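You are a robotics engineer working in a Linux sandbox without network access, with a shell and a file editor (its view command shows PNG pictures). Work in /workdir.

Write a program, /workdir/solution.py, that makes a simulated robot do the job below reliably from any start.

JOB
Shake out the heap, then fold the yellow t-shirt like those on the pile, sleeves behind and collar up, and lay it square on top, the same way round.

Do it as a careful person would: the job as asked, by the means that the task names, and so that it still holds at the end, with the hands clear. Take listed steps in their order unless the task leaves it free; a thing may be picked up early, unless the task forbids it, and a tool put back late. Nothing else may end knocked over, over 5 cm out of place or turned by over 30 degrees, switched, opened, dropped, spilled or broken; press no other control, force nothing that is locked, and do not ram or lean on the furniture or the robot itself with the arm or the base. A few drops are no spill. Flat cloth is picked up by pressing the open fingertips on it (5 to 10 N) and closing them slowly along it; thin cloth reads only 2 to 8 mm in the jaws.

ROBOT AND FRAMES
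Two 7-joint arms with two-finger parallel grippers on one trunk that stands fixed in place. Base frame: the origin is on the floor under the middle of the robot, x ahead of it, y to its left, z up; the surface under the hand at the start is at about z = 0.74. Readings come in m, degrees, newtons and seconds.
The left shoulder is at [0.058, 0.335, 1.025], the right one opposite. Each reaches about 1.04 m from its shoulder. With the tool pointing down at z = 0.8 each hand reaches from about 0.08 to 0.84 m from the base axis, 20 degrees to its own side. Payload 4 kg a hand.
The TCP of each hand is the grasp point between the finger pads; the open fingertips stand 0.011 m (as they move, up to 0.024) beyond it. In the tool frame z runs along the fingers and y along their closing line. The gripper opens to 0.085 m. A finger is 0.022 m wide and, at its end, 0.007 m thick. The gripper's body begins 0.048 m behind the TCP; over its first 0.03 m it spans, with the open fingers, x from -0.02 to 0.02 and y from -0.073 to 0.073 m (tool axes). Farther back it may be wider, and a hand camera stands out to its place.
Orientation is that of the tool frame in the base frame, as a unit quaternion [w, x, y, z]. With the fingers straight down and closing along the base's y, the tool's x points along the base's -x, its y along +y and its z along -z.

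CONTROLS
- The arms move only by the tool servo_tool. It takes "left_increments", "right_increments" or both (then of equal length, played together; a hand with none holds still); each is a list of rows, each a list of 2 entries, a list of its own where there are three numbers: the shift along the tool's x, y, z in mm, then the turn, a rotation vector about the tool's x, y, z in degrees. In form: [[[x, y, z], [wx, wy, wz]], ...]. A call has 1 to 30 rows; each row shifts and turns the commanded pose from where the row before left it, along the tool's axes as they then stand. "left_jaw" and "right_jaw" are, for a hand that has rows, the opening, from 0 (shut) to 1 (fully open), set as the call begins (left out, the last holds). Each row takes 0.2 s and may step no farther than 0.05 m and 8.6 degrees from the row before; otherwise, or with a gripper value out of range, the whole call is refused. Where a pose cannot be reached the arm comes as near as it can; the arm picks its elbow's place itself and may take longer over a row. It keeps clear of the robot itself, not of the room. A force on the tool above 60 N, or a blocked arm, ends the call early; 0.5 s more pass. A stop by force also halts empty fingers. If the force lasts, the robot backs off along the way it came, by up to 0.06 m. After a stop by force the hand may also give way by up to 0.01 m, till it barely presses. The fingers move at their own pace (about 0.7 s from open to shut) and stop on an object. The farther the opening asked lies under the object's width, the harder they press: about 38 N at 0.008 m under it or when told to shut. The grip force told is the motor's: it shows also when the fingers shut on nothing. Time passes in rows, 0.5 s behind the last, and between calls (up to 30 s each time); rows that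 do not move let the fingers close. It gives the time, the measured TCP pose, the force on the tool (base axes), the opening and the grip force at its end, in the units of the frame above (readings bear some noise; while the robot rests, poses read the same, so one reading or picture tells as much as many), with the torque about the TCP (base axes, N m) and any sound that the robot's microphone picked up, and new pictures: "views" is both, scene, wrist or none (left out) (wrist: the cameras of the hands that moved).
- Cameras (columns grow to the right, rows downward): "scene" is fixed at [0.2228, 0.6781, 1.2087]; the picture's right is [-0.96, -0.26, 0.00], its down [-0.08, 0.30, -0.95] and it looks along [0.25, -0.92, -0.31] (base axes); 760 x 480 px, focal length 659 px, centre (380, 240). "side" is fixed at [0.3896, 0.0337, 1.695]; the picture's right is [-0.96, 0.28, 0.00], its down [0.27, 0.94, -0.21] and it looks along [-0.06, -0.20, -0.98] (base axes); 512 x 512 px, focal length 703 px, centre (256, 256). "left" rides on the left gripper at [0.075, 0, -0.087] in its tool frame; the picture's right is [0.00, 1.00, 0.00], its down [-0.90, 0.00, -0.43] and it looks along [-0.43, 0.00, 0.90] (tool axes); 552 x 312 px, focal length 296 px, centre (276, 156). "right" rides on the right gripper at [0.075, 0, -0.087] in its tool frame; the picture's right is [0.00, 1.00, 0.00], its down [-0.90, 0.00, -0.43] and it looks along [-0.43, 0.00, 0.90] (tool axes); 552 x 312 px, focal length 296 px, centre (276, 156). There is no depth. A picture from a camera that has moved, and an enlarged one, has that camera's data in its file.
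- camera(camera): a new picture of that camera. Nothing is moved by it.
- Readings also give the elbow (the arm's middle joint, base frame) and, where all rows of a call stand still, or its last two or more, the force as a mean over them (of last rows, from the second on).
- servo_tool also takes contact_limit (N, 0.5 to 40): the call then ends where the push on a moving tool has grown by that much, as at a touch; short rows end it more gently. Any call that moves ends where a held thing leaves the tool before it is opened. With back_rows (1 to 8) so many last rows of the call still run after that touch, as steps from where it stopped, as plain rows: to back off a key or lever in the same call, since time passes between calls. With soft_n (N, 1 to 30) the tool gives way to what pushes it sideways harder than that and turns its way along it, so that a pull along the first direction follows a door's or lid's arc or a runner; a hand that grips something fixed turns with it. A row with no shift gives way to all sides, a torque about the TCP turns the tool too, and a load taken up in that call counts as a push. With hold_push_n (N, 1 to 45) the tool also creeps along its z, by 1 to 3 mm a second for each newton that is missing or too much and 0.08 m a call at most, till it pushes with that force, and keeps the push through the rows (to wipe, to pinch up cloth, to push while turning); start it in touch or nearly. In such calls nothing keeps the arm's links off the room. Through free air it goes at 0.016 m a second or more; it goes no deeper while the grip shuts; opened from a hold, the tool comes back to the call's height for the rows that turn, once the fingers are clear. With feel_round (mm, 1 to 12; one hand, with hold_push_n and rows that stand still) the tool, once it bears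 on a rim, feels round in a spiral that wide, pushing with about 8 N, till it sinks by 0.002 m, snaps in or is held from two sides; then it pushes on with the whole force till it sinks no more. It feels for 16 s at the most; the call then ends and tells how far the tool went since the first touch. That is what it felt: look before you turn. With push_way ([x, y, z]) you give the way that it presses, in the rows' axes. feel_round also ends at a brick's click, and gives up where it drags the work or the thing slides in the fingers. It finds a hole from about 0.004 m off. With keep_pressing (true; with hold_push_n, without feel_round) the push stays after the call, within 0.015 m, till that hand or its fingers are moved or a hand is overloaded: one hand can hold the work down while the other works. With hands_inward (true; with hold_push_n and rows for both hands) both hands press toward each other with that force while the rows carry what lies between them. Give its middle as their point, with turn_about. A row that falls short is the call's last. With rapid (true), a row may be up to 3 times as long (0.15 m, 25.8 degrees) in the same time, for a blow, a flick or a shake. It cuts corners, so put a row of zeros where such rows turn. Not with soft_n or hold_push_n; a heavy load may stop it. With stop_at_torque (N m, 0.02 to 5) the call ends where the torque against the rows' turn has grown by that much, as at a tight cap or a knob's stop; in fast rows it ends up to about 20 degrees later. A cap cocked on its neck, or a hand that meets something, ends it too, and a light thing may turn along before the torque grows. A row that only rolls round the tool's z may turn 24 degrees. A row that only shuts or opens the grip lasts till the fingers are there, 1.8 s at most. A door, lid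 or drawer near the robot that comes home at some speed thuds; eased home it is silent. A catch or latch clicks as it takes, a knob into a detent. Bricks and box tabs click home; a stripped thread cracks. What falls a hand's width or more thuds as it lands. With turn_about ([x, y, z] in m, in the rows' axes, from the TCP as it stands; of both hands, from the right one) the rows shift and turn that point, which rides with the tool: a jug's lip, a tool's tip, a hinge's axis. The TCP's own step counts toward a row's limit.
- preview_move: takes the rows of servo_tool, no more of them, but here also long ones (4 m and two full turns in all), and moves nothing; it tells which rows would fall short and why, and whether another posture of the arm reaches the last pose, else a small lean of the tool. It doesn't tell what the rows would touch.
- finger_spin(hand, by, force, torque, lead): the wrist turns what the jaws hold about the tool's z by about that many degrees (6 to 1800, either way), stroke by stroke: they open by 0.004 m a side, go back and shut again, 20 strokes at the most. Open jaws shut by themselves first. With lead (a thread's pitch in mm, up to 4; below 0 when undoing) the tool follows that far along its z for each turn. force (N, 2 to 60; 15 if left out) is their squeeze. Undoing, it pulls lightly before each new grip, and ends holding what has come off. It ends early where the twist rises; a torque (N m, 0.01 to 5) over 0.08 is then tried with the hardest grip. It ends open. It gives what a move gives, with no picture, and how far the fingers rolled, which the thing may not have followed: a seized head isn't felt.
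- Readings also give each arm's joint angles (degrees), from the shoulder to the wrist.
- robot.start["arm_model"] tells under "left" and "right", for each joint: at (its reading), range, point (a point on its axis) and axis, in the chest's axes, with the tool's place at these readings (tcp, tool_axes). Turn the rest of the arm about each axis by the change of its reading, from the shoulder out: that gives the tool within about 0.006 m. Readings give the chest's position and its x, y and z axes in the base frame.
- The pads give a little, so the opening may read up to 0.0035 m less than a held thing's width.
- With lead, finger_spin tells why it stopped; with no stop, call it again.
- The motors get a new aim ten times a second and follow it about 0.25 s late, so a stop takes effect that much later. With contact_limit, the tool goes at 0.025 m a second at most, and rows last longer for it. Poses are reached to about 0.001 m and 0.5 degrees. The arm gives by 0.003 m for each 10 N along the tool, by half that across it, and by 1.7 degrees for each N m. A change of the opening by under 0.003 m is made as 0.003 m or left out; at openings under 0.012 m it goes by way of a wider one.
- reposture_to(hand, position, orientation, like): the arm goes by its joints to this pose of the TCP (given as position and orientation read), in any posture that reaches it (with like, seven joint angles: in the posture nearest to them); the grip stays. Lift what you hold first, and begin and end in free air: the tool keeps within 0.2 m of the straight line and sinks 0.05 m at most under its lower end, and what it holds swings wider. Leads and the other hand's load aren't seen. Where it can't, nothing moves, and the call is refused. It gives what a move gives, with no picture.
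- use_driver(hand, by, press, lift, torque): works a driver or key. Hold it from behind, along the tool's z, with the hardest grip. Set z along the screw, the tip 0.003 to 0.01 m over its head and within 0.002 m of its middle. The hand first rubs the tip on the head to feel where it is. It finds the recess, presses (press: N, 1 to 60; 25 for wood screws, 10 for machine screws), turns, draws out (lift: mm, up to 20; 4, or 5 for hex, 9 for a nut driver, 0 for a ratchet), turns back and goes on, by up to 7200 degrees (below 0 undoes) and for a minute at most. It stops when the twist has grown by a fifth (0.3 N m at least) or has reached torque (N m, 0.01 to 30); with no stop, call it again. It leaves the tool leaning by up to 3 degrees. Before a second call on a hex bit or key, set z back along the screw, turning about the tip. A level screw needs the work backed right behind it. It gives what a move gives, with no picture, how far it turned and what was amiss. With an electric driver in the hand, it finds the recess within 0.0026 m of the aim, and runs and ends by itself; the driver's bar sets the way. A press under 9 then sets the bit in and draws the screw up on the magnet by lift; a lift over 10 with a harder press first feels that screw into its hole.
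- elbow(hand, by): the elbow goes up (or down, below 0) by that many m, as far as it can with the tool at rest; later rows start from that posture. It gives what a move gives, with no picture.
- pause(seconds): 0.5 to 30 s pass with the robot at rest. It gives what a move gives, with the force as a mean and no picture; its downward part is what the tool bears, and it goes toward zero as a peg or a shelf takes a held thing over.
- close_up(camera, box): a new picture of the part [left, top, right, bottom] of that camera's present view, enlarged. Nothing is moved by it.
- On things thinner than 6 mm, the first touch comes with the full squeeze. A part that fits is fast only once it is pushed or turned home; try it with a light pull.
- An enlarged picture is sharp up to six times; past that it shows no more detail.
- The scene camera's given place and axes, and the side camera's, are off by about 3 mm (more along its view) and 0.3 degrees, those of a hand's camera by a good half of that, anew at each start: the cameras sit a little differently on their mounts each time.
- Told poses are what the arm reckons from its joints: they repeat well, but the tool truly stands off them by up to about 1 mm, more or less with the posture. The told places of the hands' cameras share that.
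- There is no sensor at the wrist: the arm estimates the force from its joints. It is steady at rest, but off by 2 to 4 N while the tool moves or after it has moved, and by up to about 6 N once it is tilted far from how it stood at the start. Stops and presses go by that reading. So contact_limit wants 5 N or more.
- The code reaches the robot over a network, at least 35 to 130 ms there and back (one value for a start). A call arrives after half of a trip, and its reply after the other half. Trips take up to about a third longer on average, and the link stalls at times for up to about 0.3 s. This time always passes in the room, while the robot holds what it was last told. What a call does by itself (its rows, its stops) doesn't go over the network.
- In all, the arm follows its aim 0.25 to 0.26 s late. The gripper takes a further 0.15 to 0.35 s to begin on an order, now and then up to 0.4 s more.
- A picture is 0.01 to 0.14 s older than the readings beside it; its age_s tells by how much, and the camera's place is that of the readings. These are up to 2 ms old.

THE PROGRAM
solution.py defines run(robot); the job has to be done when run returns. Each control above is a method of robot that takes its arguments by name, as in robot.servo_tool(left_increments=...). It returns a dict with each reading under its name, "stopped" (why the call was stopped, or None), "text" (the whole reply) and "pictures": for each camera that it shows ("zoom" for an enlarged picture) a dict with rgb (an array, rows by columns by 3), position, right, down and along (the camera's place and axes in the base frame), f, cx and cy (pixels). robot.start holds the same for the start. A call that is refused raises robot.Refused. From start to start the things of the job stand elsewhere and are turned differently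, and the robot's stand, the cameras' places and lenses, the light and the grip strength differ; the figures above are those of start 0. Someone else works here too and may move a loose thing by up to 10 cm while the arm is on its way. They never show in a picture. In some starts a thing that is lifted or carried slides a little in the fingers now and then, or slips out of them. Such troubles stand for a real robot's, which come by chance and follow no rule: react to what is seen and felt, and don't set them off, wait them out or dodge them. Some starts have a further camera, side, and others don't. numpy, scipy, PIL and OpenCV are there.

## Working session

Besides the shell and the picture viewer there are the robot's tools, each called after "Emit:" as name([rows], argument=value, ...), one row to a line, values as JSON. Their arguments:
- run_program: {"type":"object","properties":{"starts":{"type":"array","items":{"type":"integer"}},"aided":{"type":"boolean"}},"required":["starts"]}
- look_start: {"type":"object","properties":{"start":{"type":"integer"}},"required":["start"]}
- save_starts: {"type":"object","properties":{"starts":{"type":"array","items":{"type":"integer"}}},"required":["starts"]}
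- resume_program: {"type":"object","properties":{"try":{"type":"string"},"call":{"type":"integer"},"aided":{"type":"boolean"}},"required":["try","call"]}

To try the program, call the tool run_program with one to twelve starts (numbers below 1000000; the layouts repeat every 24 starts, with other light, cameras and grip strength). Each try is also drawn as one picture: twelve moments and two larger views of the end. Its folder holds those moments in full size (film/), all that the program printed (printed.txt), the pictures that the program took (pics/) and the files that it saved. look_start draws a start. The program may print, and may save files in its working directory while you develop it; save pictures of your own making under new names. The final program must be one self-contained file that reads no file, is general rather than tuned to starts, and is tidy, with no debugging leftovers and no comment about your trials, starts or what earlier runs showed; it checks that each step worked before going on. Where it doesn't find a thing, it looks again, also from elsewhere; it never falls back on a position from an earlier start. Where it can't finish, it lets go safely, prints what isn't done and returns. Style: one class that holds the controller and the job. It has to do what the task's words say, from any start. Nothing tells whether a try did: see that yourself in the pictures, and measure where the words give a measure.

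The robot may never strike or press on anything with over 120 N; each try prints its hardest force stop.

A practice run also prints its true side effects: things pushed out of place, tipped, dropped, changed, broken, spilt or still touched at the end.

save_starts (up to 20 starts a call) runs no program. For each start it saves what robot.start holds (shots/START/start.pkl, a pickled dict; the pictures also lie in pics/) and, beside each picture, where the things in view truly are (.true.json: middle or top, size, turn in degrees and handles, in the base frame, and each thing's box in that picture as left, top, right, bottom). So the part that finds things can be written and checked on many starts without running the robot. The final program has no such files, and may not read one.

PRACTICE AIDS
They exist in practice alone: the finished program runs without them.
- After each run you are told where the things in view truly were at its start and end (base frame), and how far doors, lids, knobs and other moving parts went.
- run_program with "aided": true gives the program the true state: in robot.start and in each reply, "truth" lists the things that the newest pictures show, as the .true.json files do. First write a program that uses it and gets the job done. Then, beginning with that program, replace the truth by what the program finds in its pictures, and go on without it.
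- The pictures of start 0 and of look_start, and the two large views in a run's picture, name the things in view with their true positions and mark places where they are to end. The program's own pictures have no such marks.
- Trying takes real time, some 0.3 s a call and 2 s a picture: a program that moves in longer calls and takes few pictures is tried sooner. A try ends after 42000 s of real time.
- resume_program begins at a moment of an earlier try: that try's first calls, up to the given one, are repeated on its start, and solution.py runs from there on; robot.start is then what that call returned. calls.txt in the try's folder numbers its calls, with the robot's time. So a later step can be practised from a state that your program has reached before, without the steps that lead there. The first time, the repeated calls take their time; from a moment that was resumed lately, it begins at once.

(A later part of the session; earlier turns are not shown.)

```bash
cd /workdir && sed -n 1,420p solution.py
```

```text
"""Shake out a heaped t-shirt, fold it like the ones on the pile and lay it on top."""
import contextlib
import itertools
from typing import NamedTuple

import cv2
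import numpy as np
from scipy import ndimage, optimize
from scipy.spatial.transform import Rotation

LEFT, RIGHT = HANDS = ("left", "right")
OTHER = {LEFT: RIGHT, RIGHT: LEFT}
SIDE = {LEFT: 1.0, RIGHT: -1.0}
SHOULDER = {hand: np.array([0.058, 0.335 * SIDE[hand], 1.025]) for hand in HANDS}
UPPER_ARM, FOREARM, HAND_LENGTH = 0.421, 0.314, 0.334
ELBOW_UP = [0, 3, -8, 57, 0, 100, -8]
FINGERS_DOWN = Rotation.from_quat([0, 1, 0, 0])
HAND_BALLS = np.array([     # x, y, z in the tool's axes and radius of balls that enclose the hand and its camera
    [0, 0, 0.005, 0.018], [0, 0.03, -0.03, 0.025], [0, -0.03, -0.03, 0.025], [0, 0.038, -0.07, 0.028], [0, -0.038, -0.07, 0.028],
    [0, 0, -0.11, 0.045], [0, 0, -0.16, 0.05], [0, 0, -0.21, 0.055], [0, 0, -0.26, 0.055], [0, 0, -0.31, 0.06],
    [0.075, 0.028, -0.1, 0.03], [0.075, -0.028, -0.1, 0.03]])

TABLE_Z = 0.74
TIP = 0.024                 # shut fingertips beyond the TCP
OPEN = 0.085
CELL = 0.002                # cell size of the maps seen from above
MAP = np.stack(np.meshgrid(np.arange(1.06, 0.12, -CELL), np.arange(1.0, -0.9, -CELL), indexing="ij"), -1)

FARTHEST = 0.965            # how far from its shoulder a hand still works on the table
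FARTHEST_ON_PILE = 0.995    # ... and on the pile
EMPTY = 0.0005              # shut fingers that read less than this hold nothing
THIN = 0.0013               # ... less than this, no more than an edge
ALL_LAYERS = 0.0055         # ... and less than this at the crease, not the folded sides
PUSH = 7.0                  # force of the fingertips on the cloth in a pinch
SPREAD_BITE = 0.03          # opening of the fingers for a pinch: to shake the shirt out,
SIDE_BITE = 0.026           # ... to fold a side,
HALF_BITE = 0.03            # ... to fold it in half
CREASE_BITE = 0.038         # ... and to carry it by its crease
CORNER_INSET = 0.017        # how far inside a corner of the cloth it is pinched
CREASE_INSET = 0.018        # how far from its ends the crease is pinched
MOST_LEAN = 28              # a hand that leans farther shoves a side along instead of turning it over
HEM_ALLOWANCE = -0.004      # how far beyond the pile's edge a side is creased at the hem
ARMHOLE_ALLOWANCE = 0.005   # ... and at the armhole
LONE_TUCK = 0.008           # how much farther in it is creased by one hand alone, as it then bulges between the grips
MOST_EXCESS = 0.017         # what sticks out farther than this beyond the pile's edge is folded in once more
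SLEEVE_GRIP = 0.022         # how far beyond the body a sleeve is pinched at the most
SIDE_STROKE = 0.012         # how far the opened fingers stroke a folded side flat
SHOULDER_INSET = 0.006      # how far inside the edge of a shoulder the outer finger stands
MOST_DRAW = 0.12            # how far the shirt may be drawn along by its shoulders before it is folded in half
UPPER_SHARE = 0.53          # the share of the shirt's length that shows on top when it is folded
DRAG = 0.025                # how far the folded shirt is drawn along as it is laid on the pile
MOST_SPREADS = 8            # how often the shirt is shaken and spread in one attempt
ATTEMPTS = 6                # how often the job is begun anew at the most,
PATIENCE = 1000             # ... and up to what time on the robot's clock
SLACK = 0.003               # how much more overhang passes with each attempt after the second

SHIRT_WIDTH, SHIRT_LENGTH, SLEEVE_SPAN, COLLAR_WIDTH = 0.285, 0.385, 0.445, 0.09
ARMHOLE = 0.09              # from the collar's end of the shirt down to the middle of the armhole
KNIT_SKEW = 0.05            # the slope by which the knit hangs askew


class Setback(Exception):
    """A step did not come off; the shirt has to be looked at anew."""


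class GiveUp(Exception):
    """The job cannot be finished."""


MISHAPS = (Setback, ValueError, IndexError, TypeError)      # the last three arise where a picture holds nothing to measure


class Plan(NamedTuple):
    """By hand: where it pinches, where it takes the cloth, its turn from the line of the pair and its tilt in the pinch."""
    points: dict
    goals: dict
    twist: dict
    tilts: dict


def unit(v):
    v = np.asarray(v, float)
    return v / (np.linalg.norm(v) + 1e-12)


def across(v):
    """The plane vector v turned a quarter turn to the left."""
    return np.array([-v[1], v[0]])


def distance(a, b):
    return float(np.linalg.norm(np.asarray(a) - b))


def heading(v):
    return float(np.degrees(np.arctan2(v[1], v[0])))


def bearing(points):
    """How far the line between the two hands' points is turned from lying crosswise before the robot."""
    return heading(-across(points[LEFT] - points[RIGHT])) if len(points) == 2 else 0.0


def reach(hand, point):
    return distance(point, SHOULDER[hand][:2])


def effort(points):
    """How awkward it is for the hands to work at their points: far out, cramped or one behind the other."""
    reaches = np.array([reach(hand, point) for hand, point in points.items()])
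    strain = (reaches / 0.8) ** 6 + (0.28 / reaches) ** 4 + 100 * np.maximum(reaches + 0.02 - FARTHEST, 0)
    return float(strain.sum() + (bearing(points) / 80) ** 2)


def least_effort(points):
    """The effort at two points, whichever hand takes which."""
    return min(effort(dict(zip(hands, points))) for hands in (HANDS, HANDS[::-1]))


def direction(degrees):
    return np.array([np.cos(np.radians(degrees)), np.sin(np.radians(degrees))])


def above(xy, height):
    """The place so high over a point of the table."""
    return np.array([xy[0], xy[1], TABLE_Z + height])


def disc(radius):
    size = 2 * int(round(radius / CELL)) + 1
    return cv2.getStructuringElement(cv2.MORPH_ELLIPSE, (size, size))


def morph(mask, operation, radius):
    return cv2.morphologyEx(mask.astype(np.uint8), operation, disc(radius)) > 0


def blobs(mask, least_area):
    """The connected parts of a map mask, largest first."""
    count, labels, stats, _ = cv2.connectedComponentsWithStats(mask.astype(np.uint8))
    order = sorted(range(1, count), key=lambda i: -stats[i, cv2.CC_STAT_AREA])
    return [labels == i for i in order if stats[i, cv2.CC_STAT_AREA] * CELL ** 2 >= least_area]


def area(mask):
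    return float(mask.sum()) * CELL ** 2


def cell_of(xy):
    """Row and column of plane points in the maps."""
    return (MAP[0, 0] - np.asarray(xy)) / CELL


def outline(mask):
    contours, _ = cv2.findContours(mask.astype(np.uint8), cv2.RETR_EXTERNAL, cv2.CHAIN_APPROX_NONE)
    cells = max(contours, key=len)[:, 0]
    return MAP[cells[:, 1], cells[:, 0]]


def sample(values, places):
    """A map's values at plane points."""
    return ndimage.map_coordinates(values, np.moveaxis(cell_of(places), -1, 0), order=1, mode="nearest")


def tip(mask, way, depth=0.035):
    """The middle of the part of a mask that reaches farthest along a direction."""
    end = mask & (MAP @ way > (MAP[mask] @ way).max() - depth)
    return MAP[max(blobs(end, 0), key=lambda part: (MAP[part] @ way).max())].mean(0)


class Rectangle(NamedTuple):
    """A shirt's place on the table; up points to its collar."""
    middle: np.ndarray
    up: np.ndarray
    length: float
    width: float

    def local(self, points):
        return (points - self.middle) @ self.up, (points - self.middle) @ across(self.up)

    def point(self, along, aside):
        return self.middle + self.up * along + across(self.up) * aside

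    def points(self, pairs):
        return self.point(pairs[:, :1], pairs[:, 1:])

    def corners(self):
        return self.points(np.array([(1, 1), (1, -1), (-1, -1), (-1, 1)]) * (self.length / 2, self.width / 2))

    def outside(self, points):
        """How far points lie beyond the edges."""
        along, aside = self.local(points)
        return np.maximum(abs(along) - self.length / 2, abs(aside) - self.width / 2)


def end_of(mask, frame, aside):
    """How far along a frame a mask reaches under the whole width of a finger that stands so far aside."""
    along, offset = frame.local(MAP[mask])
    return min(along[abs(offset - aside - shift) < 0.003].max() for shift in (-0.008, 0, 0.008))


def hem_grips(mask, frame):
    """The points to pinch in the left and the right corner of a shirt's hem."""
    near_hem = mask & (frame.local(MAP)[0] < 0.05 - frame.length / 2)
    return [tip(near_hem, unit(outward - frame.up), 0.006) + 0.008 * frame.up - 0.012 * outward
            for outward in (across(frame.up), -across(frame.up))]


def side_grips(mask, frame, side):
    """The two points by which a side of a shirt that lies spread out is folded: on the sleeve and in the hem's corner."""
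    along, aside = frame.local(MAP[mask])
    corner, _ = frame.local(tip(mask, unit(side * across(frame.up) - frame.up), 0.006))
    return [frame.point(at, side * min((side * aside[abs(along - at) < 0.008]).max() - SIDE_BITE / 2, frame.width / 2 + SLEEVE_GRIP))
            for at in (frame.length / 2 - ARMHOLE, corner + 0.012)]


def shoulder_grips(mask, frame, depth):
    """Two places so deep inside the shoulders of a shirt whose sides are folded, as (along, aside) in its frame."""
    along, aside = frame.local(MAP[mask])
    top, half, grips = frame.length / 2, frame.width / 2, []
    for side in (1, -1):
        edge = min((side * aside[abs(top - along - below) < 0.003]).max() for below in (0.045, 0.06))
        out = side * np.clip(edge - 0.018, half - 0.03, half - 0.016)
        grips.append((np.clip(end_of(mask, frame, out), top - 0.04, top - 0.018) - depth, out))
    return np.array(grips)


def jut(mask, frame):
    """How far anything sticks out sideways beyond the flanks of a mask."""
    along, aside = frame.local(MAP[mask])
    rows = [aside[abs(along - at) < CELL] for at in np.arange(along.min(), along.max(), CELL)]
    flanks = np.array([(row.max(), -row.min()) for row in rows])
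    return float((flanks.max(0) - np.median(flanks, axis=0)).max())


def fit_rectangle(mask, up):
    """The rectangle that the outline of a mask follows; up is roughly the way of its length."""
    points, middle = outline(mask), MAP[mask].mean(0)
    for _ in range(4):
        along, aside = (points - middle) @ up, (points - middle) @ across(up)
        flanks = [(abs(along) < 0.32 * np.ptp(along)) & (aside * sign > 0) for sign in (1, -1)]
        ends = [(abs(aside) < 0.065) & (along * sign > 0.35 * np.ptp(along)) for sign in (1, -1)]
        if min(part.sum() for part in flanks + ends) < 3:
            raise Setback("the outline is no rectangle")
        slants = [np.polyfit(along[side], aside[side], 1)[0] for side in flanks]
        if np.ptp(along) < 0.3:
            slants.append(-np.polyfit(aside[ends[1]], along[ends[1]], 1)[0])
        left, right = np.median(aside[flanks[0]]), np.median(aside[flanks[1]])
        top, bottom = along[ends[0]].max(), np.percentile(along[ends[1]], 25)
        middle = middle + up * (top + bottom) / 2 + across(up) * (left + right) / 2
        up = unit(up + across(up) * np.mean(slants))
    return Rectangle(middle, up, top - bottom, left - right)


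class Folder:
    """The controller of the two arms and the job that they do."""

    def __init__(self, robot):
        self.robot = robot
        self.reading = robot.start
        self.aim = {}
        self.yaw = {hand: 180.0 * SIDE[hand] for hand in HANDS}
        self.holding = set()
        self.twist = {}
        self.chance = np.random.default_rng(0)
        self.near = self.far = self.left_end = self.right_end = self.on_table = None
        self.pile = self.pile_top = self.pile_print = self.work_y = self.flat_places = None
        self.take_measured_poses(HANDS)

    # ------------------------------------------------------------------ moving the arms

    def take_measured_poses(self, hands):
        for hand in hands:
            w, x, y, z = self.reading[hand + "_orientation"]
            self.aim[hand] = (np.array(self.reading[hand + "_position"]), Rotation.from_quat([x, y, z, w]))

    def tips(self, hand):
        """Where the shut fingertips are aimed."""
        position, rotation = self.aim[hand]
        return position + rotation.apply([0, 0, TIP])

    @staticmethod
    def attitude(hand, place, yaw, tilt=(0, 0)):
        """Fingers down, turned by yaw; their tips lean by the plane vector tilt (degrees), and out or in as far as reach needs."""
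        offset = np.asarray(place) - SHOULDER[hand]
        outward, leans = unit(offset[:2]), np.radians(np.arange(-200, 400) * 0.2)
        tilts = np.radians(tilt) + leans[:, None] * outward
        angles = np.linalg.norm(tilts, axis=1)
        wrists = offset - HAND_LENGTH * np.c_[tilts * np.sinc(angles / np.pi)[:, None], -np.cos(angles)]
        span = np.linalg.norm(wrists, axis=1)
        bend = np.arccos(np.clip((span ** 2 + FOREARM ** 2 - UPPER_ARM ** 2) / (2 * span * FOREARM), -1, 1))
        kink = np.arctan2(wrists[:, 2], wrists[:, :2] @ outward) - bend + np.pi / 2 - tilts @ outward
        strain = np.maximum(span - 0.715, 0) + np.maximum(0.27 - span, 0) + 0.1 * np.maximum(kink - np.radians(106), 0)
        x, y = tilts[np.argmin(strain + 1e-4 * abs(leans))]
        return Rotation.from_rotvec([y, -x, 0]) * Rotation.from_euler("z", yaw, degrees=True) * FINGERS_DOWN

    @staticmethod
    def clearance(poses):
        """The gap between the two arms with their hands at these TCP poses."""
        balls = []
        for hand, (position, rotation) in poses.items():
            wrist = position + rotation.apply([0, 0, TIP - HAND_LENGTH])
            line, span = unit(wrist - SHOULDER[hand]), distance(wrist, SHOULDER[hand])
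            ahead = min((UPPER_ARM ** 2 - FOREARM ** 2 + span ** 2) / (2 * span), UPPER_ARM)
            elbow = SHOULDER[hand] + line * ahead + unit([0, 0, 1] - line * line[2]) * np.sqrt(UPPER_ARM ** 2 - ahead ** 2)
            arm = np.r_[np.linspace(wrist, elbow, 6), np.linspace(elbow, SHOULDER[hand], 6)]
            balls.append((np.r_[position + rotation.apply(HAND_BALLS[:, :3]), arm], np.r_[HAND_BALLS[:, 3], np.full(len(arm), 0.06)]))
        (first, first_radii), (second, second_radii) = balls
        return float((np.linalg.norm(first[:, None] - second, axis=-1) - first_radii[:, None] - second_radii).min())

    def leeway(self, position, rotation):
        """The gap from the body of a hand at this TCP pose to the wall behind the table, and to the pile unless it works there."""
        middles, radii = position + rotation.apply(HAND_BALLS[1:, :3]), HAND_BALLS[1:, 3]
        gaps = self.far - middles[:, 0]
        if self.pile.outside((position + rotation.apply([0, 0, TIP]))[:2]) > 0.042:
            gaps = np.minimum(gaps, np.maximum(middles[:, 2] - self.pile_top, self.pile.outside(middles[:, :2])))
        return float((gaps - radii).min())

    def send(self, poses, jaws=None, **options):
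        """Play one TCP pose a row for each hand. Returns whether all rows were run."""
        count = len(next(iter(poses.values())))
        for first in range(0, count, 30):
            arguments = dict(options)
            for hand, sequence in poses.items():
                rows = []
                for position, rotation in sequence[first:first + 30]:
                    last_position, last_rotation = self.aim[hand]
                    back = last_rotation.inv()
                    rows.append([(1000 * back.apply(position - last_position)).tolist(),
                                 (back * rotation).as_rotvec(degrees=True).tolist()])
                    self.aim[hand] = (position, rotation)
                arguments[hand + "_increments"] = rows
                if jaws and hand in jaws:
                    arguments[hand + "_jaw"] = float(jaws[hand] / OPEN)
            self.reading = self.robot.servo_tool(**arguments)
            astray = max(distance(self.reading[hand + "_position"], self.aim[hand][0]) for hand in poses)
            fell_short = any("out of reach" in key for key in self.reading)
            if self.reading["stopped"] or fell_short or astray > 0.02 or "hold_push_n" in options:
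                self.take_measured_poses(poses)
            if self.reading["stopped"] or astray > 0.02:
                return False
        return True

    def stand(self, hands, rows, jaws=None, **options):
        return self.send({hand: [self.aim[hand]] * rows for hand in hands}, jaws, **options)

    def travel(self, routes, step=0.04, jaws=None, **options):
        """Move the fingertips together through their stations, each (place, yaw or None[, tilt])."""
        rapid = step > 0.045
        most_turn, most_shift = (np.radians(16.0), 0.145) if rapid else (np.radians(8.5), 0.049)
        poses, yaws = {hand: [self.aim[hand]] for hand in routes}, dict(self.yaw)
        for stations in zip(*routes.values()):
            legs = {}
            for hand, (place, yaw, *tilt) in zip(routes, stations):
                position, rotation = poses[hand][-1]
                start = position + rotation.apply([0, 0, TIP])
                yaw = yaws[hand] if yaw is None else yaw
                deviation = (rotation * self.attitude(hand, start, yaws[hand]).inv()).as_rotvec()
                legs[hand] = (start, np.asarray(place, float), yaws[hand], yaw, np.array(tilt[0] if tilt else (0, 0)), deviation)
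                yaws[hand] = yaw
            count = max(1, *(int(np.ceil(distance(leg[0], leg[1]) / step - 1e-6)) for leg in legs.values()))
            while True:
                rows = {hand: [self.pose_on_leg(hand, leg, (i + 1) / count) for i in range(count)] for hand, leg in legs.items()}
                pairs = [pair for hand in routes for pair in zip(poses[hand][-1:] + rows[hand], rows[hand])]
                if all((a[1].inv() * b[1]).magnitude() <= most_turn and distance(a[0], b[0]) <= most_shift for a, b in pairs):
                    break
                count += 1
                if count > 90:
                    raise Setback("a hand cannot be led that way")
            for hand in routes:
                poses[hand] += rows[hand]
        least = min(self.clearance(self.aim) - 0.002, 0.0)
        if any(self.clearance({**self.aim, **dict(zip(poses, row))}) < least for row in zip(*poses.values())):
            raise Setback("the arms would meet")
        self.yaw = yaws
        if rapid:
            options["rapid"] = True
        return self.send({hand: sequence[1:] for hand, sequence in poses.items()}, jaws, **options)

    def pose_on_leg(self, hand, leg, share):
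        start, end, first_yaw, last_yaw, tilt, deviation = leg
        place = start + (end - start) * share
        rotation = self.attitude(hand, place, first_yaw + (last_yaw - first_yaw) * share, tilt * share)
        rotation = Rotation.from_rotvec(deviation * (1 - share)) * rotation
        return place - rotation.apply([0, 0, TIP]), rotation

    def withdraw(self, shift=0.0):
        """Raise the empty hands high over the table, elbows up and wrists in the middle of their range."""
        for hand in HANDS:
            position, rotation = self.aim[hand]
            if position[2] < TABLE_Z + 0.15:
                self.send({hand: [(position + [0, 0, rise], rotation) for rise in (0.04, 0.08, 0.12)]}, {hand: OPEN})
        for hand in sorted(HANDS, key=lambda hand: -SIDE[hand] * self.aim[hand][0][1]):
            place = np.array([0.434, 0.28 * SIDE[hand] + shift, 1.31])
            if distance(self.tips(hand), place) < 0.005:
                continue
            self.yaw[hand] = 180.0 * SIDE[hand]
            rotation = self.attitude(hand, place, self.yaw[hand], (35, 0))
            x, y, z, w = rotation.as_quat()
            self.reading = self.robot.reposture_to(hand=hand, position=(place - rotation.apply([0, 0, TIP])).tolist(),
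                                                   orientation=[w, x, y, z], like=ELBOW_UP)
            self.take_measured_poses([hand])

    def approach(self, routes, jaws):
        """Move the empty hands quickly along their routes; if an arm is in the way, once more from high over the table."""
        for _ in range(2):
            with contextlib.suppress(Setback):
                if self.travel(routes, 0.1, jaws):
                    return
            self.withdraw()
        raise Setback("a hand does not get to its place")

    def raise_elbows(self):
        """Bring an elbow that has sagged toward the other arm back up over its own."""
        for hand in HANDS:
            position, rotation = self.aim[hand]
            wrist = position + rotation.apply([0, 0, TIP - HAND_LENGTH])
            outward = SIDE[hand] * across(unit((wrist - SHOULDER[hand])[:2]))
            if (self.reading[hand + "_elbow"] - SHOULDER[hand])[:2] @ outward < -0.07:
                with contextlib.suppress(self.robot.Refused):
```

```bash
cd /workdir && sed -n 420,850p solution.py
```

```text
                with contextlib.suppress(self.robot.Refused):
                    self.reading = self.robot.elbow(hand=hand, by=0.1)

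    @staticmethod
    def park_pose(hand, y):
        """Where a hand waits while the other works about this far to the side."""
        return np.array([0.36, SIDE[hand] * np.clip(0.5 + SIDE[hand] * y, 0.33, 0.75), 1.06]), 160.0 * SIDE[hand]

    # ------------------------------------------------------------------ handling cloth

    def is_empty(self, hand):
        return self.reading[hand + "_width"] < EMPTY

    def check_hold(self):
        if any(self.is_empty(hand) for hand in self.holding):
            raise Setback("the cloth is not in the fingers")

    def stations(self, points, height, tilts=None, twist=None):
        """A station for each hand over its point. A pair turns with the line between its points and splays when close.

        With tilts, the fingertips stay level.
        """
        result = {}
        for hand, point in points.items():
            yaw, tilt = bearing(points) + (twist or self.twist)[hand], np.array(tilts[hand] if tilts else (0, 0), float)
            if len(points) == 2:
                inward = points[OTHER[hand]] - point
                axis = direction(yaw) if tilts else unit(inward)
                splay = np.clip((0.25 - np.linalg.norm(inward)) * 160, 0, 18) * np.clip(1.4 * unit(inward) @ axis, -1, 1)
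                tilt += axis * np.sign(splay) * max(abs(splay) - max(np.sign(splay) * tilt @ axis, 0), 0)
            result[hand] = (above(point, height[hand] if isinstance(height, dict) else height), yaw, tilt)
        return result

    def lead(self, course, step=0.04):
        """Move the hands through a course of (points, height[, tilts])."""
        stations = [self.stations(*moment) for moment in course]
        arrived = self.travel({hand: [each[hand] for each in stations] for hand in stations[0]}, step)
        self.check_hold()
        if not arrived:
            raise Setback("a move was cut short")

    @staticmethod
    def level_stance(hand, point, closing):
        """A closing direction near the given one, and a tilt, that reach a point with both fingertips level."""
        changes, leans = (grid.ravel() for grid in np.meshgrid(np.arange(-90, 91, 10), np.arange(-60, 61, 3), indexing="ij"))
        free = direction(heading(closing) + changes + 90)
        fingers = np.c_[(free * np.sin(np.radians(leans))).T, -np.cos(np.radians(leans))]
        span = np.linalg.norm(above(point, 0) - SHOULDER[hand] - HAND_LENGTH * fingers, axis=1)
        costs = np.where((span > 0.27) & (span < 0.713), abs(changes) + abs(leans) + leans ** 2 / 60, np.inf)
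        best = np.argmin(costs)
        if np.isinf(costs[best]):
            raise Setback("the cloth is out of reach")
        return heading(closing) + changes[best], free[:, best] * leans[best]

    def plan_grips(self, points, closing, goals):
        """Twists and tilts for a pinch that leave the wrists room to go on to the goals, and the arms room beside each other."""
        choices, tilts = {}, {}
        for hand, point in points.items():
            line, tilts[hand] = self.level_stance(hand, point, closing)

            def strain(twist):
                return max(abs(twist + bearing(at) - 178 * SIDE[hand] - heading(at[hand] - SHOULDER[hand][:2])) for at in (points, goals))

            twists = sorted((line - 90 - bearing(points) + 180 * k for k in range(-4, 5)), key=strain)
            if strain(twists[0]) > 160 or reach(hand, goals[hand]) > (FARTHEST_ON_PILE if self.pile.outside(goals[hand]) < 0 else FARTHEST):
                raise Setback("a hand cannot get from the cloth to its goal")
            choices[hand] = twists[:2 if strain(twists[1]) < 160 else 1]

        def poses(*moment):
            turns = {hand: (place, self.attitude(hand, place, *rest)) for hand, (place, *rest) in self.stations(*moment).items()}
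            return {hand: (place - turn.apply([0, 0, TIP]), turn) for hand, (place, turn) in turns.items()}

        def gap(twist):
            moments = [poses(points, 0.0, tilts, twist), poses(points, 0.15, tilts, twist), poses(goals, 0.05, None, twist)]
            gaps = [self.leeway(*pose) + 0.004 for moment in moments for pose in moment.values()]
            gaps += [self.clearance(moment) for moment in moments if len(moment) == 2]
            return min(gaps + [0.03])

        twist = max((dict(zip(choices, pair)) for pair in itertools.product(*choices.values())), key=gap)
        if gap(twist) < 0.006:
            raise Setback("the arms have no room")
        return twist, tilts

    def share_out(self, points, closing, goals):
        """Which hand takes which of one or two points to its goal, as a Plan; None if the arms cannot."""
        options = [(dict(zip(hands, points)), dict(zip(hands, goals))) for hands in itertools.permutations(HANDS, len(points))]
        for option in sorted(options, key=lambda option: sum(map(effort, option))):
            if max(abs(bearing(at)) for at in option) < 110:
                with contextlib.suppress(Setback):
                    return Plan(*option, *self.plan_grips(option[0], closing, option[1]))
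        return None

    def nudge(self, shifts, jaws=None):
        """Shift the fingertips by one offset a row from where they are, turning the hands only as far as reach needs."""
        poses = {}
        for hand, rows in shifts.items():
            start, rotation = self.tips(hand), self.aim[hand][1]
            fingers = rotation.apply([0, 0, 1])
            tilt = unit(fingers[:2]) * np.degrees(np.arccos(min(-fingers[2], 1)))
            relative = self.attitude(hand, start, 0, tilt).inv() * rotation
            turns = [self.attitude(hand, start + shift, 0, tilt) * relative for shift in rows]
            poses[hand] = [(start + shift - turn.apply([0, 0, TIP]), turn) for shift, turn in zip(rows, turns)]
        self.send(poses, jaws)

    def pinch(self, plan, bite, inside, height=0.004, least=THIN):
        """Press each hand's open fingertips on the cloth at its point and shut them.

        A hand that gets less than the least thickness tries again, wider and nearer to the point inside. Returns the points that are held.
        """
        points, _, self.twist, tilts = plan
        routes = {hand: [station] for hand, station in self.stations(points, height + 0.1, tilts).items()}
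        for hand in set(HANDS) - set(points):
            routes[hand] = [self.park_pose(hand, points[OTHER[hand]][1])]
        self.approach(routes, dict.fromkeys(points, bite))
        if len(points) == 2:
            self.raise_elbows()
        self.lead([(points, height + rise, tilts) for rise in (0.03, 0.01, 0.0)])
        points, empty = dict(points), list(points)
        for attempt in range(3):
            if attempt:
                steps = {hand: 0.011 * unit(inside - points[hand]) for hand in empty}
                points.update({hand: points[hand] + step for hand, step in steps.items()})
                hop = (0, 0.02), (0, 0.03), (1, 0.03), (1, 0.02), (1, 0.01), (1, 0.004)
                self.nudge({hand: [np.r_[step * share, rise] for share, rise in hop] for hand, step in steps.items()},
                           dict.fromkeys(empty, bite + 0.01 * attempt))
            self.stand(empty, 3, hold_push_n=PUSH)
            self.stand(empty, 2, dict.fromkeys(empty, 0.0), hold_push_n=PUSH)
            empty = [hand for hand in empty if self.reading[hand + "_width"] < least]
            if not empty:
                break
        self.holding = set(points)
        self.check_hold()
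        return points

    def let_go(self, stroke=(0, 0), opening=0.018):
        """Open the fingers, stroke the pinched bit flat along a plane vector and rise."""
        hands = sorted(self.holding)
        self.holding = set()
        if hands:
            self.stand(hands, 2, dict.fromkeys(hands, opening))
            shifts = [np.r_[stroke, 0] / 2, *(np.r_[stroke, rise] for rise in (0, 0.02, 0.055, 0.09))]
            self.nudge(dict.fromkeys(hands, shifts))

    def put_down(self):
        """Lay whatever is still in the fingers on the free part of the table, let go and withdraw."""
        hands = [hand for hand in sorted(self.holding) if not self.is_empty(hand)]
        places = {hand: self.tips(hand) for hand in hands}
        if hands and max(place[2] for place in places.values()) > TABLE_Z + 0.04:
            shift = np.array([self.near + 0.22, self.work_y]) - np.mean(list(places.values()), axis=0)[:2]
            with contextlib.suppress(Setback):
                for hand in set(HANDS).difference(hands):
                    self.travel({hand: [(self.tips(hand) + [0, 0, 0.08], None), self.park_pose(hand, self.work_y)]}, 0.1, {hand: OPEN})
            with contextlib.suppress(Setback):
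                self.travel({hand: [(np.r_[place[:2], max(place[2], TABLE_Z + 0.45)], None),
                                    (above(place[:2] + shift + [0.08, 0], 0.45), None),
                                    (above(place[:2] + shift - [0.08, 0], 0.03), None)] for hand, place in places.items()})
        self.let_go(opening=0.04)
        self.withdraw()

    def shake(self, depth=0.11, times=2):
        strokes = {hand: [(self.aim[hand][0] - [0, 0, depth], self.aim[hand][1]), self.aim[hand]] * times
                   for hand in sorted(self.holding)}
        self.send(strokes, rapid=True)
        self.check_hold()

    def stretch(self, most, slack=0.012):
        """Draw the two hands apart until the cloth between them is taut. Returns the span to hold it with."""
        left, right = self.tips(LEFT), self.tips(RIGHT)
        way = unit(left - right) * max(most - distance(left, right), 0.004) / 2
        taut = not self.travel({LEFT: [(left + way, None)], RIGHT: [(right - way, None)]}, 0.005, contact_limit=5.0)
        self.check_hold()
        return distance(self.tips(LEFT), self.tips(RIGHT)) - slack * taut

    # ------------------------------------------------------------------ seeing

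    @staticmethod
    def from_above(picture, z):
        """A hand camera's picture as a map of the plane at height z, and where that map is valid."""
        offset = np.dstack([MAP, np.full(MAP.shape[:2], z)]) - picture["position"]
        depth = np.maximum(offset @ picture["along"], 1e-3)
        u, v = offset @ picture["right"] / depth, offset @ picture["down"] / depth
        column, row = picture["cx"] + picture["f"] * u - 0.5, picture["cy"] + picture["f"] * v - 0.5
        rows, columns = picture["rgb"].shape[:2]
        seen = (column >= 0) & (column <= columns - 1) & (row >= 0) & (row <= rows - 1)
        seen &= ~((v > 0.135) & (abs(u) > 0.32) & (abs(u) < 0.48 + 1.45 * (v - 0.135)))
        pixels_per_cell = CELL * picture["f"] / (picture["position"][2] - z)
        smooth = cv2.GaussianBlur(picture["rgb"], (0, 0), 0.35 * pixels_per_cell)
        return cv2.remap(smooth, column.astype(np.float32), row.astype(np.float32), cv2.INTER_LINEAR), seen

    def classify(self, picture, z=TABLE_Z + 0.004):
        """Maps of the wood, the yellow cloth and the blue and white of the print."""
        image, seen = self.from_above(picture, z)
        log = np.log(cv2.GaussianBlur(image.astype(np.float32), (0, 0), 0.6) + 2)
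        warm, yellowness, light = log[..., 0] - log[..., 1], log[..., 1] - log[..., 2], log[..., 1]
        cloth = seen & (yellowness > 0.6) & (light > np.log(30))
        if area(cloth) < 0.002:
            raise Setback("no cloth in view")
        around = seen & morph(cloth, cv2.MORPH_DILATE, 0.08) & ~morph(cloth, cv2.MORPH_DILATE, 0.02) & (yellowness > 0.08)
        if area(around) < 0.002:
            raise Setback("no table in view")
        wood_warm, wood_yellowness, wood_light = (np.median(channel[around]) for channel in (warm, yellowness, light))
        warm, yellowness, light = warm - wood_warm, yellowness - wood_yellowness, light - wood_light
        maps = {
            "yellow": (yellowness > 0.55 * np.median(yellowness[cloth])) & (light > -1.3),
            "blue": (warm < -0.3) & (yellowness < 0),
            "white": (light > 0.42) & (warm < -0.04) & (yellowness < 0.2),
            "wood": (abs(warm) < 0.085) & (yellowness > -0.12) & (yellowness < 0.25),
        }
        return {"seen": seen, "image": image, "light": light, **{name: mask & seen for name, mask in maps.items()}}

    def picture_from(self, hand, station):
        """A picture by one hand's camera, with the other hand out of the way."""
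        self.approach({hand: [station], OTHER[hand]: [self.park_pose(OTHER[hand], station[0][1])]}, dict.fromkeys(HANDS, OPEN))
        self.stand([hand], 1, views="wrist")
        return self.reading["pictures"][hand]

    def enlarge(self, hand, picture, points, z):
        """A close-up of the part of a picture in which these points of the plane at height z lie."""
        offset = np.c_[points, np.full(len(points), z)] - picture["position"]
        pixels = picture["f"] * np.c_[offset @ picture["right"], offset @ picture["down"]] / (offset @ picture["along"])[:, None]
        pixels += [picture["cx"], picture["cy"]]
        full = np.array(picture["rgb"].shape[1::-1])
        size = full * np.clip(((np.ptp(pixels, axis=0) + 16) / full).max(), 0.3, 1)
        corner = np.clip((pixels.min(0) + pixels.max(0) - size) / 2, 0, full - size)
        box = [int(value) for value in (*corner, *(corner + size))]
        return self.robot.close_up(camera=hand, box=box)["pictures"]["zoom"]

    def survey(self):
        """Find the table and the pile, and choose the places for shaking out and folding."""
        for shift in (0.0, -0.15, 0.15):
            self.withdraw(shift)
            self.stand(HANDS, 1, dict.fromkeys(HANDS, OPEN), views="wrist")
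            pictures = [self.reading["pictures"][hand] for hand in HANDS]
            with contextlib.suppress(Setback):
                self.find_table([self.classify(picture) for picture in pictures])
                self.find_pile(pictures)
                self.choose_places()
                return
        raise GiveUp("the table with the pile of folded shirts is not to be seen")

    def find_table(self, views):
        x, y = MAP[..., 0], MAP[..., 1]
        seen = views[0]["seen"] | views[1]["seen"]
        yellow = views[0]["yellow"] | views[1]["yellow"]
        top = views[0]["wood"] | views[1]["wood"] | yellow
        known = seen & (top | ~morph(yellow, cv2.MORPH_DILATE, 0.06))
        row, column = np.median(np.argwhere(morph(yellow, cv2.MORPH_OPEN, 0.01)), axis=0).astype(int)

        def extent(window, axis, middle):
            share = (top & window).sum(axis) / np.maximum((known & window).sum(axis), 1)
            gaps = np.flatnonzero(ndimage.median_filter(share, 5) < 0.5)
            return gaps[gaps < middle].max(initial=0), gaps[gaps > middle].min(initial=len(share) - 1)

        self.far, self.near = x[extent(abs(y - y[row, column]) < 0.4, 1, row), 0]
        self.left_end, self.right_end = y[0, extent((x > self.near + 0.02) & (x < self.near + 0.28), 0, column)]
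        self.on_table = (x > self.near) & (x < self.far) & (y > self.right_end) & (y < self.left_end)

    def find_sun(self, pictures, z):
        """The round white spot of the print on the pile, as a point of the plane at height z."""
        best, best_score = None, 0.15
        for view in (self.classify(picture, z) for picture in pictures):
            board = ~view["wood"] & ~view["yellow"] & ~view["white"] & view["seen"] & (view["light"] < 0.1)
            for spot in blobs(morph(view["white"] & (view["light"] > 0.62) & self.on_table, cv2.MORPH_OPEN, 0.008), 0.0008):
                middle = MAP[spot].mean(0)
                around = np.linalg.norm(MAP - middle, axis=-1)
                radius = np.sqrt(area(spot) / np.pi)
                roundness = spot[around < radius].mean()
                cloth = (view["yellow"] | view["blue"])[(around > radius + 0.008) & (around < radius + 0.036)].mean()
                score = roundness ** 4 * cloth ** 2 * min(4 * board[(around > 0.1) & (around < 0.14)].mean(), 1)
                if score > best_score:
                    best, best_score = middle, score
        if best is None:
            raise Setback("no print shows on the pile")
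        return best

    def find_print(self, picture, z):
        """The print on top of the pile: its sun, the way from the waves up to the sun, and the waves' area."""
        sun = self.find_sun([picture], z)
        view = self.classify(picture, z)
        waves = morph(view["blue"], cv2.MORPH_OPEN, 0.008) & (np.linalg.norm(MAP - sun, axis=-1) < 0.058)
        if area(waves) < 0.0005:
            raise Setback("no print shows on the pile")
        return sun, unit(sun - MAP[waves].mean(0)), area(waves)

    def picture_over(self, point, hand=None):
        """A picture straight down on a point."""
        hand = hand or (LEFT if point[1] > 0.1 else RIGHT)
        return self.picture_from(hand, (np.array([point[0] - 0.04, point[1], 1.15]), 180.0 * SIDE[hand], (22, 0)))

    def find_pile(self, overviews):
        """Find the pile in pictures of the whole table, and its height from two nearer ones."""
        z = TABLE_Z + 0.04
        rough = self.find_sun(overviews, z)
        hand = LEFT if rough[1] > 0.1 else RIGHT
        aside = np.array([0, 0.16 if rough[1] < SHOULDER[hand][1] else -0.16])
        pictures = [self.picture_over(point, hand) for point in (rough + aside, rough)]
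        suns = [self.find_sun([picture], z) for picture in pictures]
        slopes = [(sun - picture["position"][:2]) / (z - picture["position"][2]) for sun, picture in zip(suns, pictures)]
        parallax = slopes[0] - slopes[1]
        self.pile_top = z + (suns[1] - suns[0]) @ parallax / (parallax @ parallax)
        self.measure_pile(pictures[1])

    def measure_pile(self, picture):
        """The pile's place, turn and size, from the outlines of its shirts and of the board under them."""
        sun, up, waves = self.find_print(picture, self.pile_top)
        view = self.classify(picture, TABLE_Z + 0.008)
        raised = ~view["wood"] & view["seen"] & self.on_table & (np.linalg.norm(MAP - sun - 0.03 * up, axis=-1) < 0.19)
        raised = morph(ndimage.binary_fill_holes(morph(raised, cv2.MORPH_OPEN, 0.002)), cv2.MORPH_OPEN, 0.006)
        parts = blobs(raised & (abs((MAP - sun) @ across(up)) < 0.13), 0.02)
        if not parts:
            raise Setback("the pile has no clear outline")
        board = fit_rectangle(parts[0], up)
        shirts = morph(self.classify(picture, self.pile_top - 0.012)["yellow"], cv2.MORPH_OPEN, 0.004) & (board.outside(MAP) < 0)
        along, aside = board.local(MAP[shirts])
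        middle = board.point((along.max() + along.min()) / 2, (aside.max() + aside.min()) / 2)
        pile = Rectangle((middle + board.middle) / 2, board.up, np.ptp(along) + CELL, np.ptp(aside) + CELL)
        if distance(middle, board.middle) > 0.02 or self.pile and max(pile.length - self.pile.length, pile.width - self.pile.width) > 0.015:
            raise Setback("the pile has no clear outline")
        self.pile, self.pile_print = pile, (sun, up, waves)

    def look_at_pile(self):
        """Measure the pile anew, from straight above if it has been moved."""
        for _ in range(3):
            before = self.pile.middle
            self.measure_pile(self.picture_over(before))
            if distance(self.pile.middle, before) < 0.04:
                return

    def look(self):
        """See the shirt from above, first in the whole table and then enlarged."""
        for y in (self.work_y, self.left_end - 0.25, self.right_end + 0.25):
            hand = LEFT if y > 0 else RIGHT
            place = np.array([max(self.near + 0.075, 0.32), np.clip(y, SHOULDER[hand][1] - 0.22, SHOULDER[hand][1] + 0.22), 1.32])
            with contextlib.suppress(Setback):
                picture = self.picture_from(hand, (place, 180.0 * SIDE[hand], (30, 0)))
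                whole = self.find_shirt(picture)
                return self.find_shirt(self.enlarge(hand, picture, outline(whole["shirt"]), TABLE_Z))
        raise Setback("the shirt is not to be seen on the table")

    def find_shirt(self, picture):
        view = self.classify(picture)
        camera = picture["position"]
        shift = (self.pile.middle - camera[:2]) * (self.pile_top - TABLE_Z) / (camera[2] - self.pile_top)
        pile = (self.pile.outside(MAP) < 0.02) | (self.pile.outside(MAP - shift) < 0.012)
        room = morph(self.on_table, cv2.MORPH_DILATE, 0.02) & ~pile
        yellow = morph(view["yellow"] & room, cv2.MORPH_OPEN, 0.002)
        inner = morph(self.on_table, cv2.MORPH_ERODE, 0.006) & ~morph(pile, cv2.MORPH_DILATE, 0.016)
        printed = view["blue"] & morph(yellow, cv2.MORPH_DILATE, 0.04) | view["white"] & morph(yellow, cv2.MORPH_CLOSE, 0.07)
        printed = morph(printed & inner, cv2.MORPH_OPEN, 0.004)
        parts = blobs(ndimage.binary_fill_holes(morph(yellow | printed, cv2.MORPH_CLOSE, 0.004)), 0.012)
        if not parts:
            raise Setback("the shirt is not in view")
        return {**view, "shirt": parts[0], "blue": view["blue"] & parts[0], "white": view["white"] & parts[0]}

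    def find_hem(self, view):
        """The shirt as a rectangle from its hem up, if a straight edge between two square corners shows; of several, the stitched one."""
        rim, cloth = outline(view["shirt"]), MAP[view["shirt"]]
        best, best_seam = None, -np.inf
        for up in map(direction, np.arange(0, 360, 3)):
            depth, aside = rim @ up - (rim @ up).min(), rim @ across(up)
            bands = [cloth[abs(cloth @ up - (rim @ up).min() - at) < CELL] @ across(up) for at in (0.04, 0.06, 0.08, 0.1)]
            if not all(len(band) and abs(np.ptp(band) - SHIRT_WIDTH) < 0.025 for band in bands):
                continue
            lefts, rights = np.array([(band.max(), band.min()) for band in bands]).T
            left, right = np.median(lefts), np.median(rights)
            edge = (aside < left - 0.03) & (aside > right + 0.03) & (depth < 0.1)
            if max(np.ptp(lefts), np.ptp(rights)) > 0.015 or edge.sum() * CELL < 0.55 * SHIRT_WIDTH or depth[edge].max() > 0.03:
                continue
            if abs(depth[edge] - np.polyval(np.polyfit(aside[edge], depth[edge], 2), aside[edge])).max() > 0.007:
                continue
            up = unit(up - across(up) * np.polyfit(aside[edge], depth[edge], 1)[0])
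            seam = self.seam_depth(view, rim[edge], up)
            if seam > best_seam:
                band = cloth[abs(cloth @ up - np.median(rim[edge] @ up) - 0.06) < 0.02] @ across(up)
                start = up * np.median(rim[edge] @ up) + across(up) * band.mean()
                length = ((rim - start) @ up).max()
                best, best_seam = Rectangle(start + up * length / 2, up, length, left - right), seam
        return best

    def find_stitched_edge(self, view):
        """The points to pinch at the ends of a long, straight, stitched stretch of the outline: the hem of a shirt in disorder."""
        rim = outline(view["shirt"])
        corners = [(np.argmin(np.linalg.norm(rim - point - CORNER_INSET * way, axis=1)), point)
                   for point, way, _ in self.free_corners(view)]
        best, best_seam = None, 0.038
        for (first, left), (last, right) in itertools.permutations(corners, 2):
            edge = np.roll(rim, -first, axis=0)[:(last - first) % len(rim) + 1]
            inward = across(unit(edge[-1] - edge[0]))
            if 0.15 < distance(edge[0], edge[-1]) < 0.32 and abs((edge - edge[0]) @ inward).max() < 0.025:
                seam = self.seam_depth(view, edge[len(edge) // 8:-len(edge) // 8], inward)
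                if seam > best_seam:
                    best, best_seam = [left, right], seam
        return best

    @staticmethod
    def find_collar(view, shirt):
        """The two tips of the collar on a shirt that lies spread out."""
        rim = outline(view["shirt"])
        along, aside = shirt.local(rim)
        return np.array([rim[np.argmax(along - (abs(side * aside - 0.055) > 0.04))] for side in (1, -1)])

    @staticmethod
    def seam_depth(view, edge, inward):
        """How much darker than its surroundings a line of stitches along an edge is."""
        places = edge[:, None] + np.arange(0.004, 0.031, 0.001)[:, None] * inward
        profile = np.median(sample(view["light"], places), axis=0)
        return float((np.minimum(profile[:-8], profile[8:]) - profile[4:-4]).max())

    @staticmethod
    def is_smooth(view, packet):
        """Whether the chest of a folded shirt is free of the shadows that wrinkles or a flopped collar cast."""
        along, aside = packet.local(MAP)
        chest = morph(view["yellow"], cv2.MORPH_ERODE, 0.006) & (along > 0.01) & (along < packet.length / 2) & (abs(aside) < 0.06)
        return (cv2.morphologyEx(view["light"], cv2.MORPH_BLACKHAT, disc(0.012))[chest] > 0.25).mean() < 0.06

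    @staticmethod
    def find_corners(shirt):
        """The jutting corners of the outline, each as (point, outward direction, sharpness)."""
        rim = ndimage.gaussian_filter1d(outline(shirt), 1.0, axis=0, mode="wrap")
        before, after = (np.roll(rim, shift, axis=0) - rim for shift in (11, -11))
        outward = -(before + after) / 2
        height = np.linalg.norm(outward, axis=1)
        filled = sample(ndimage.uniform_filter(shirt.astype(float), 17), rim)
        sharpness = height * (filled < 0.45)
        peaks = (sharpness == ndimage.maximum_filter1d(sharpness, 21, mode="wrap")) & (sharpness > 0.008)
        return [(rim[i], unit(outward[i]), sharpness[i]) for i in np.flatnonzero(peaks)]

    def free_corners(self, view):
        """The corners of the outline that the fingers can get at, each as (point to pinch, outward direction, sharpness)."""
        return [(point - CORNER_INSET * way, way, sharpness) for point, way, sharpness in self.find_corners(view["shirt"])
                if self.pile.outside(point) > 0.035 and self.near + 0.005 < point[0] < self.far - 0.06]
```

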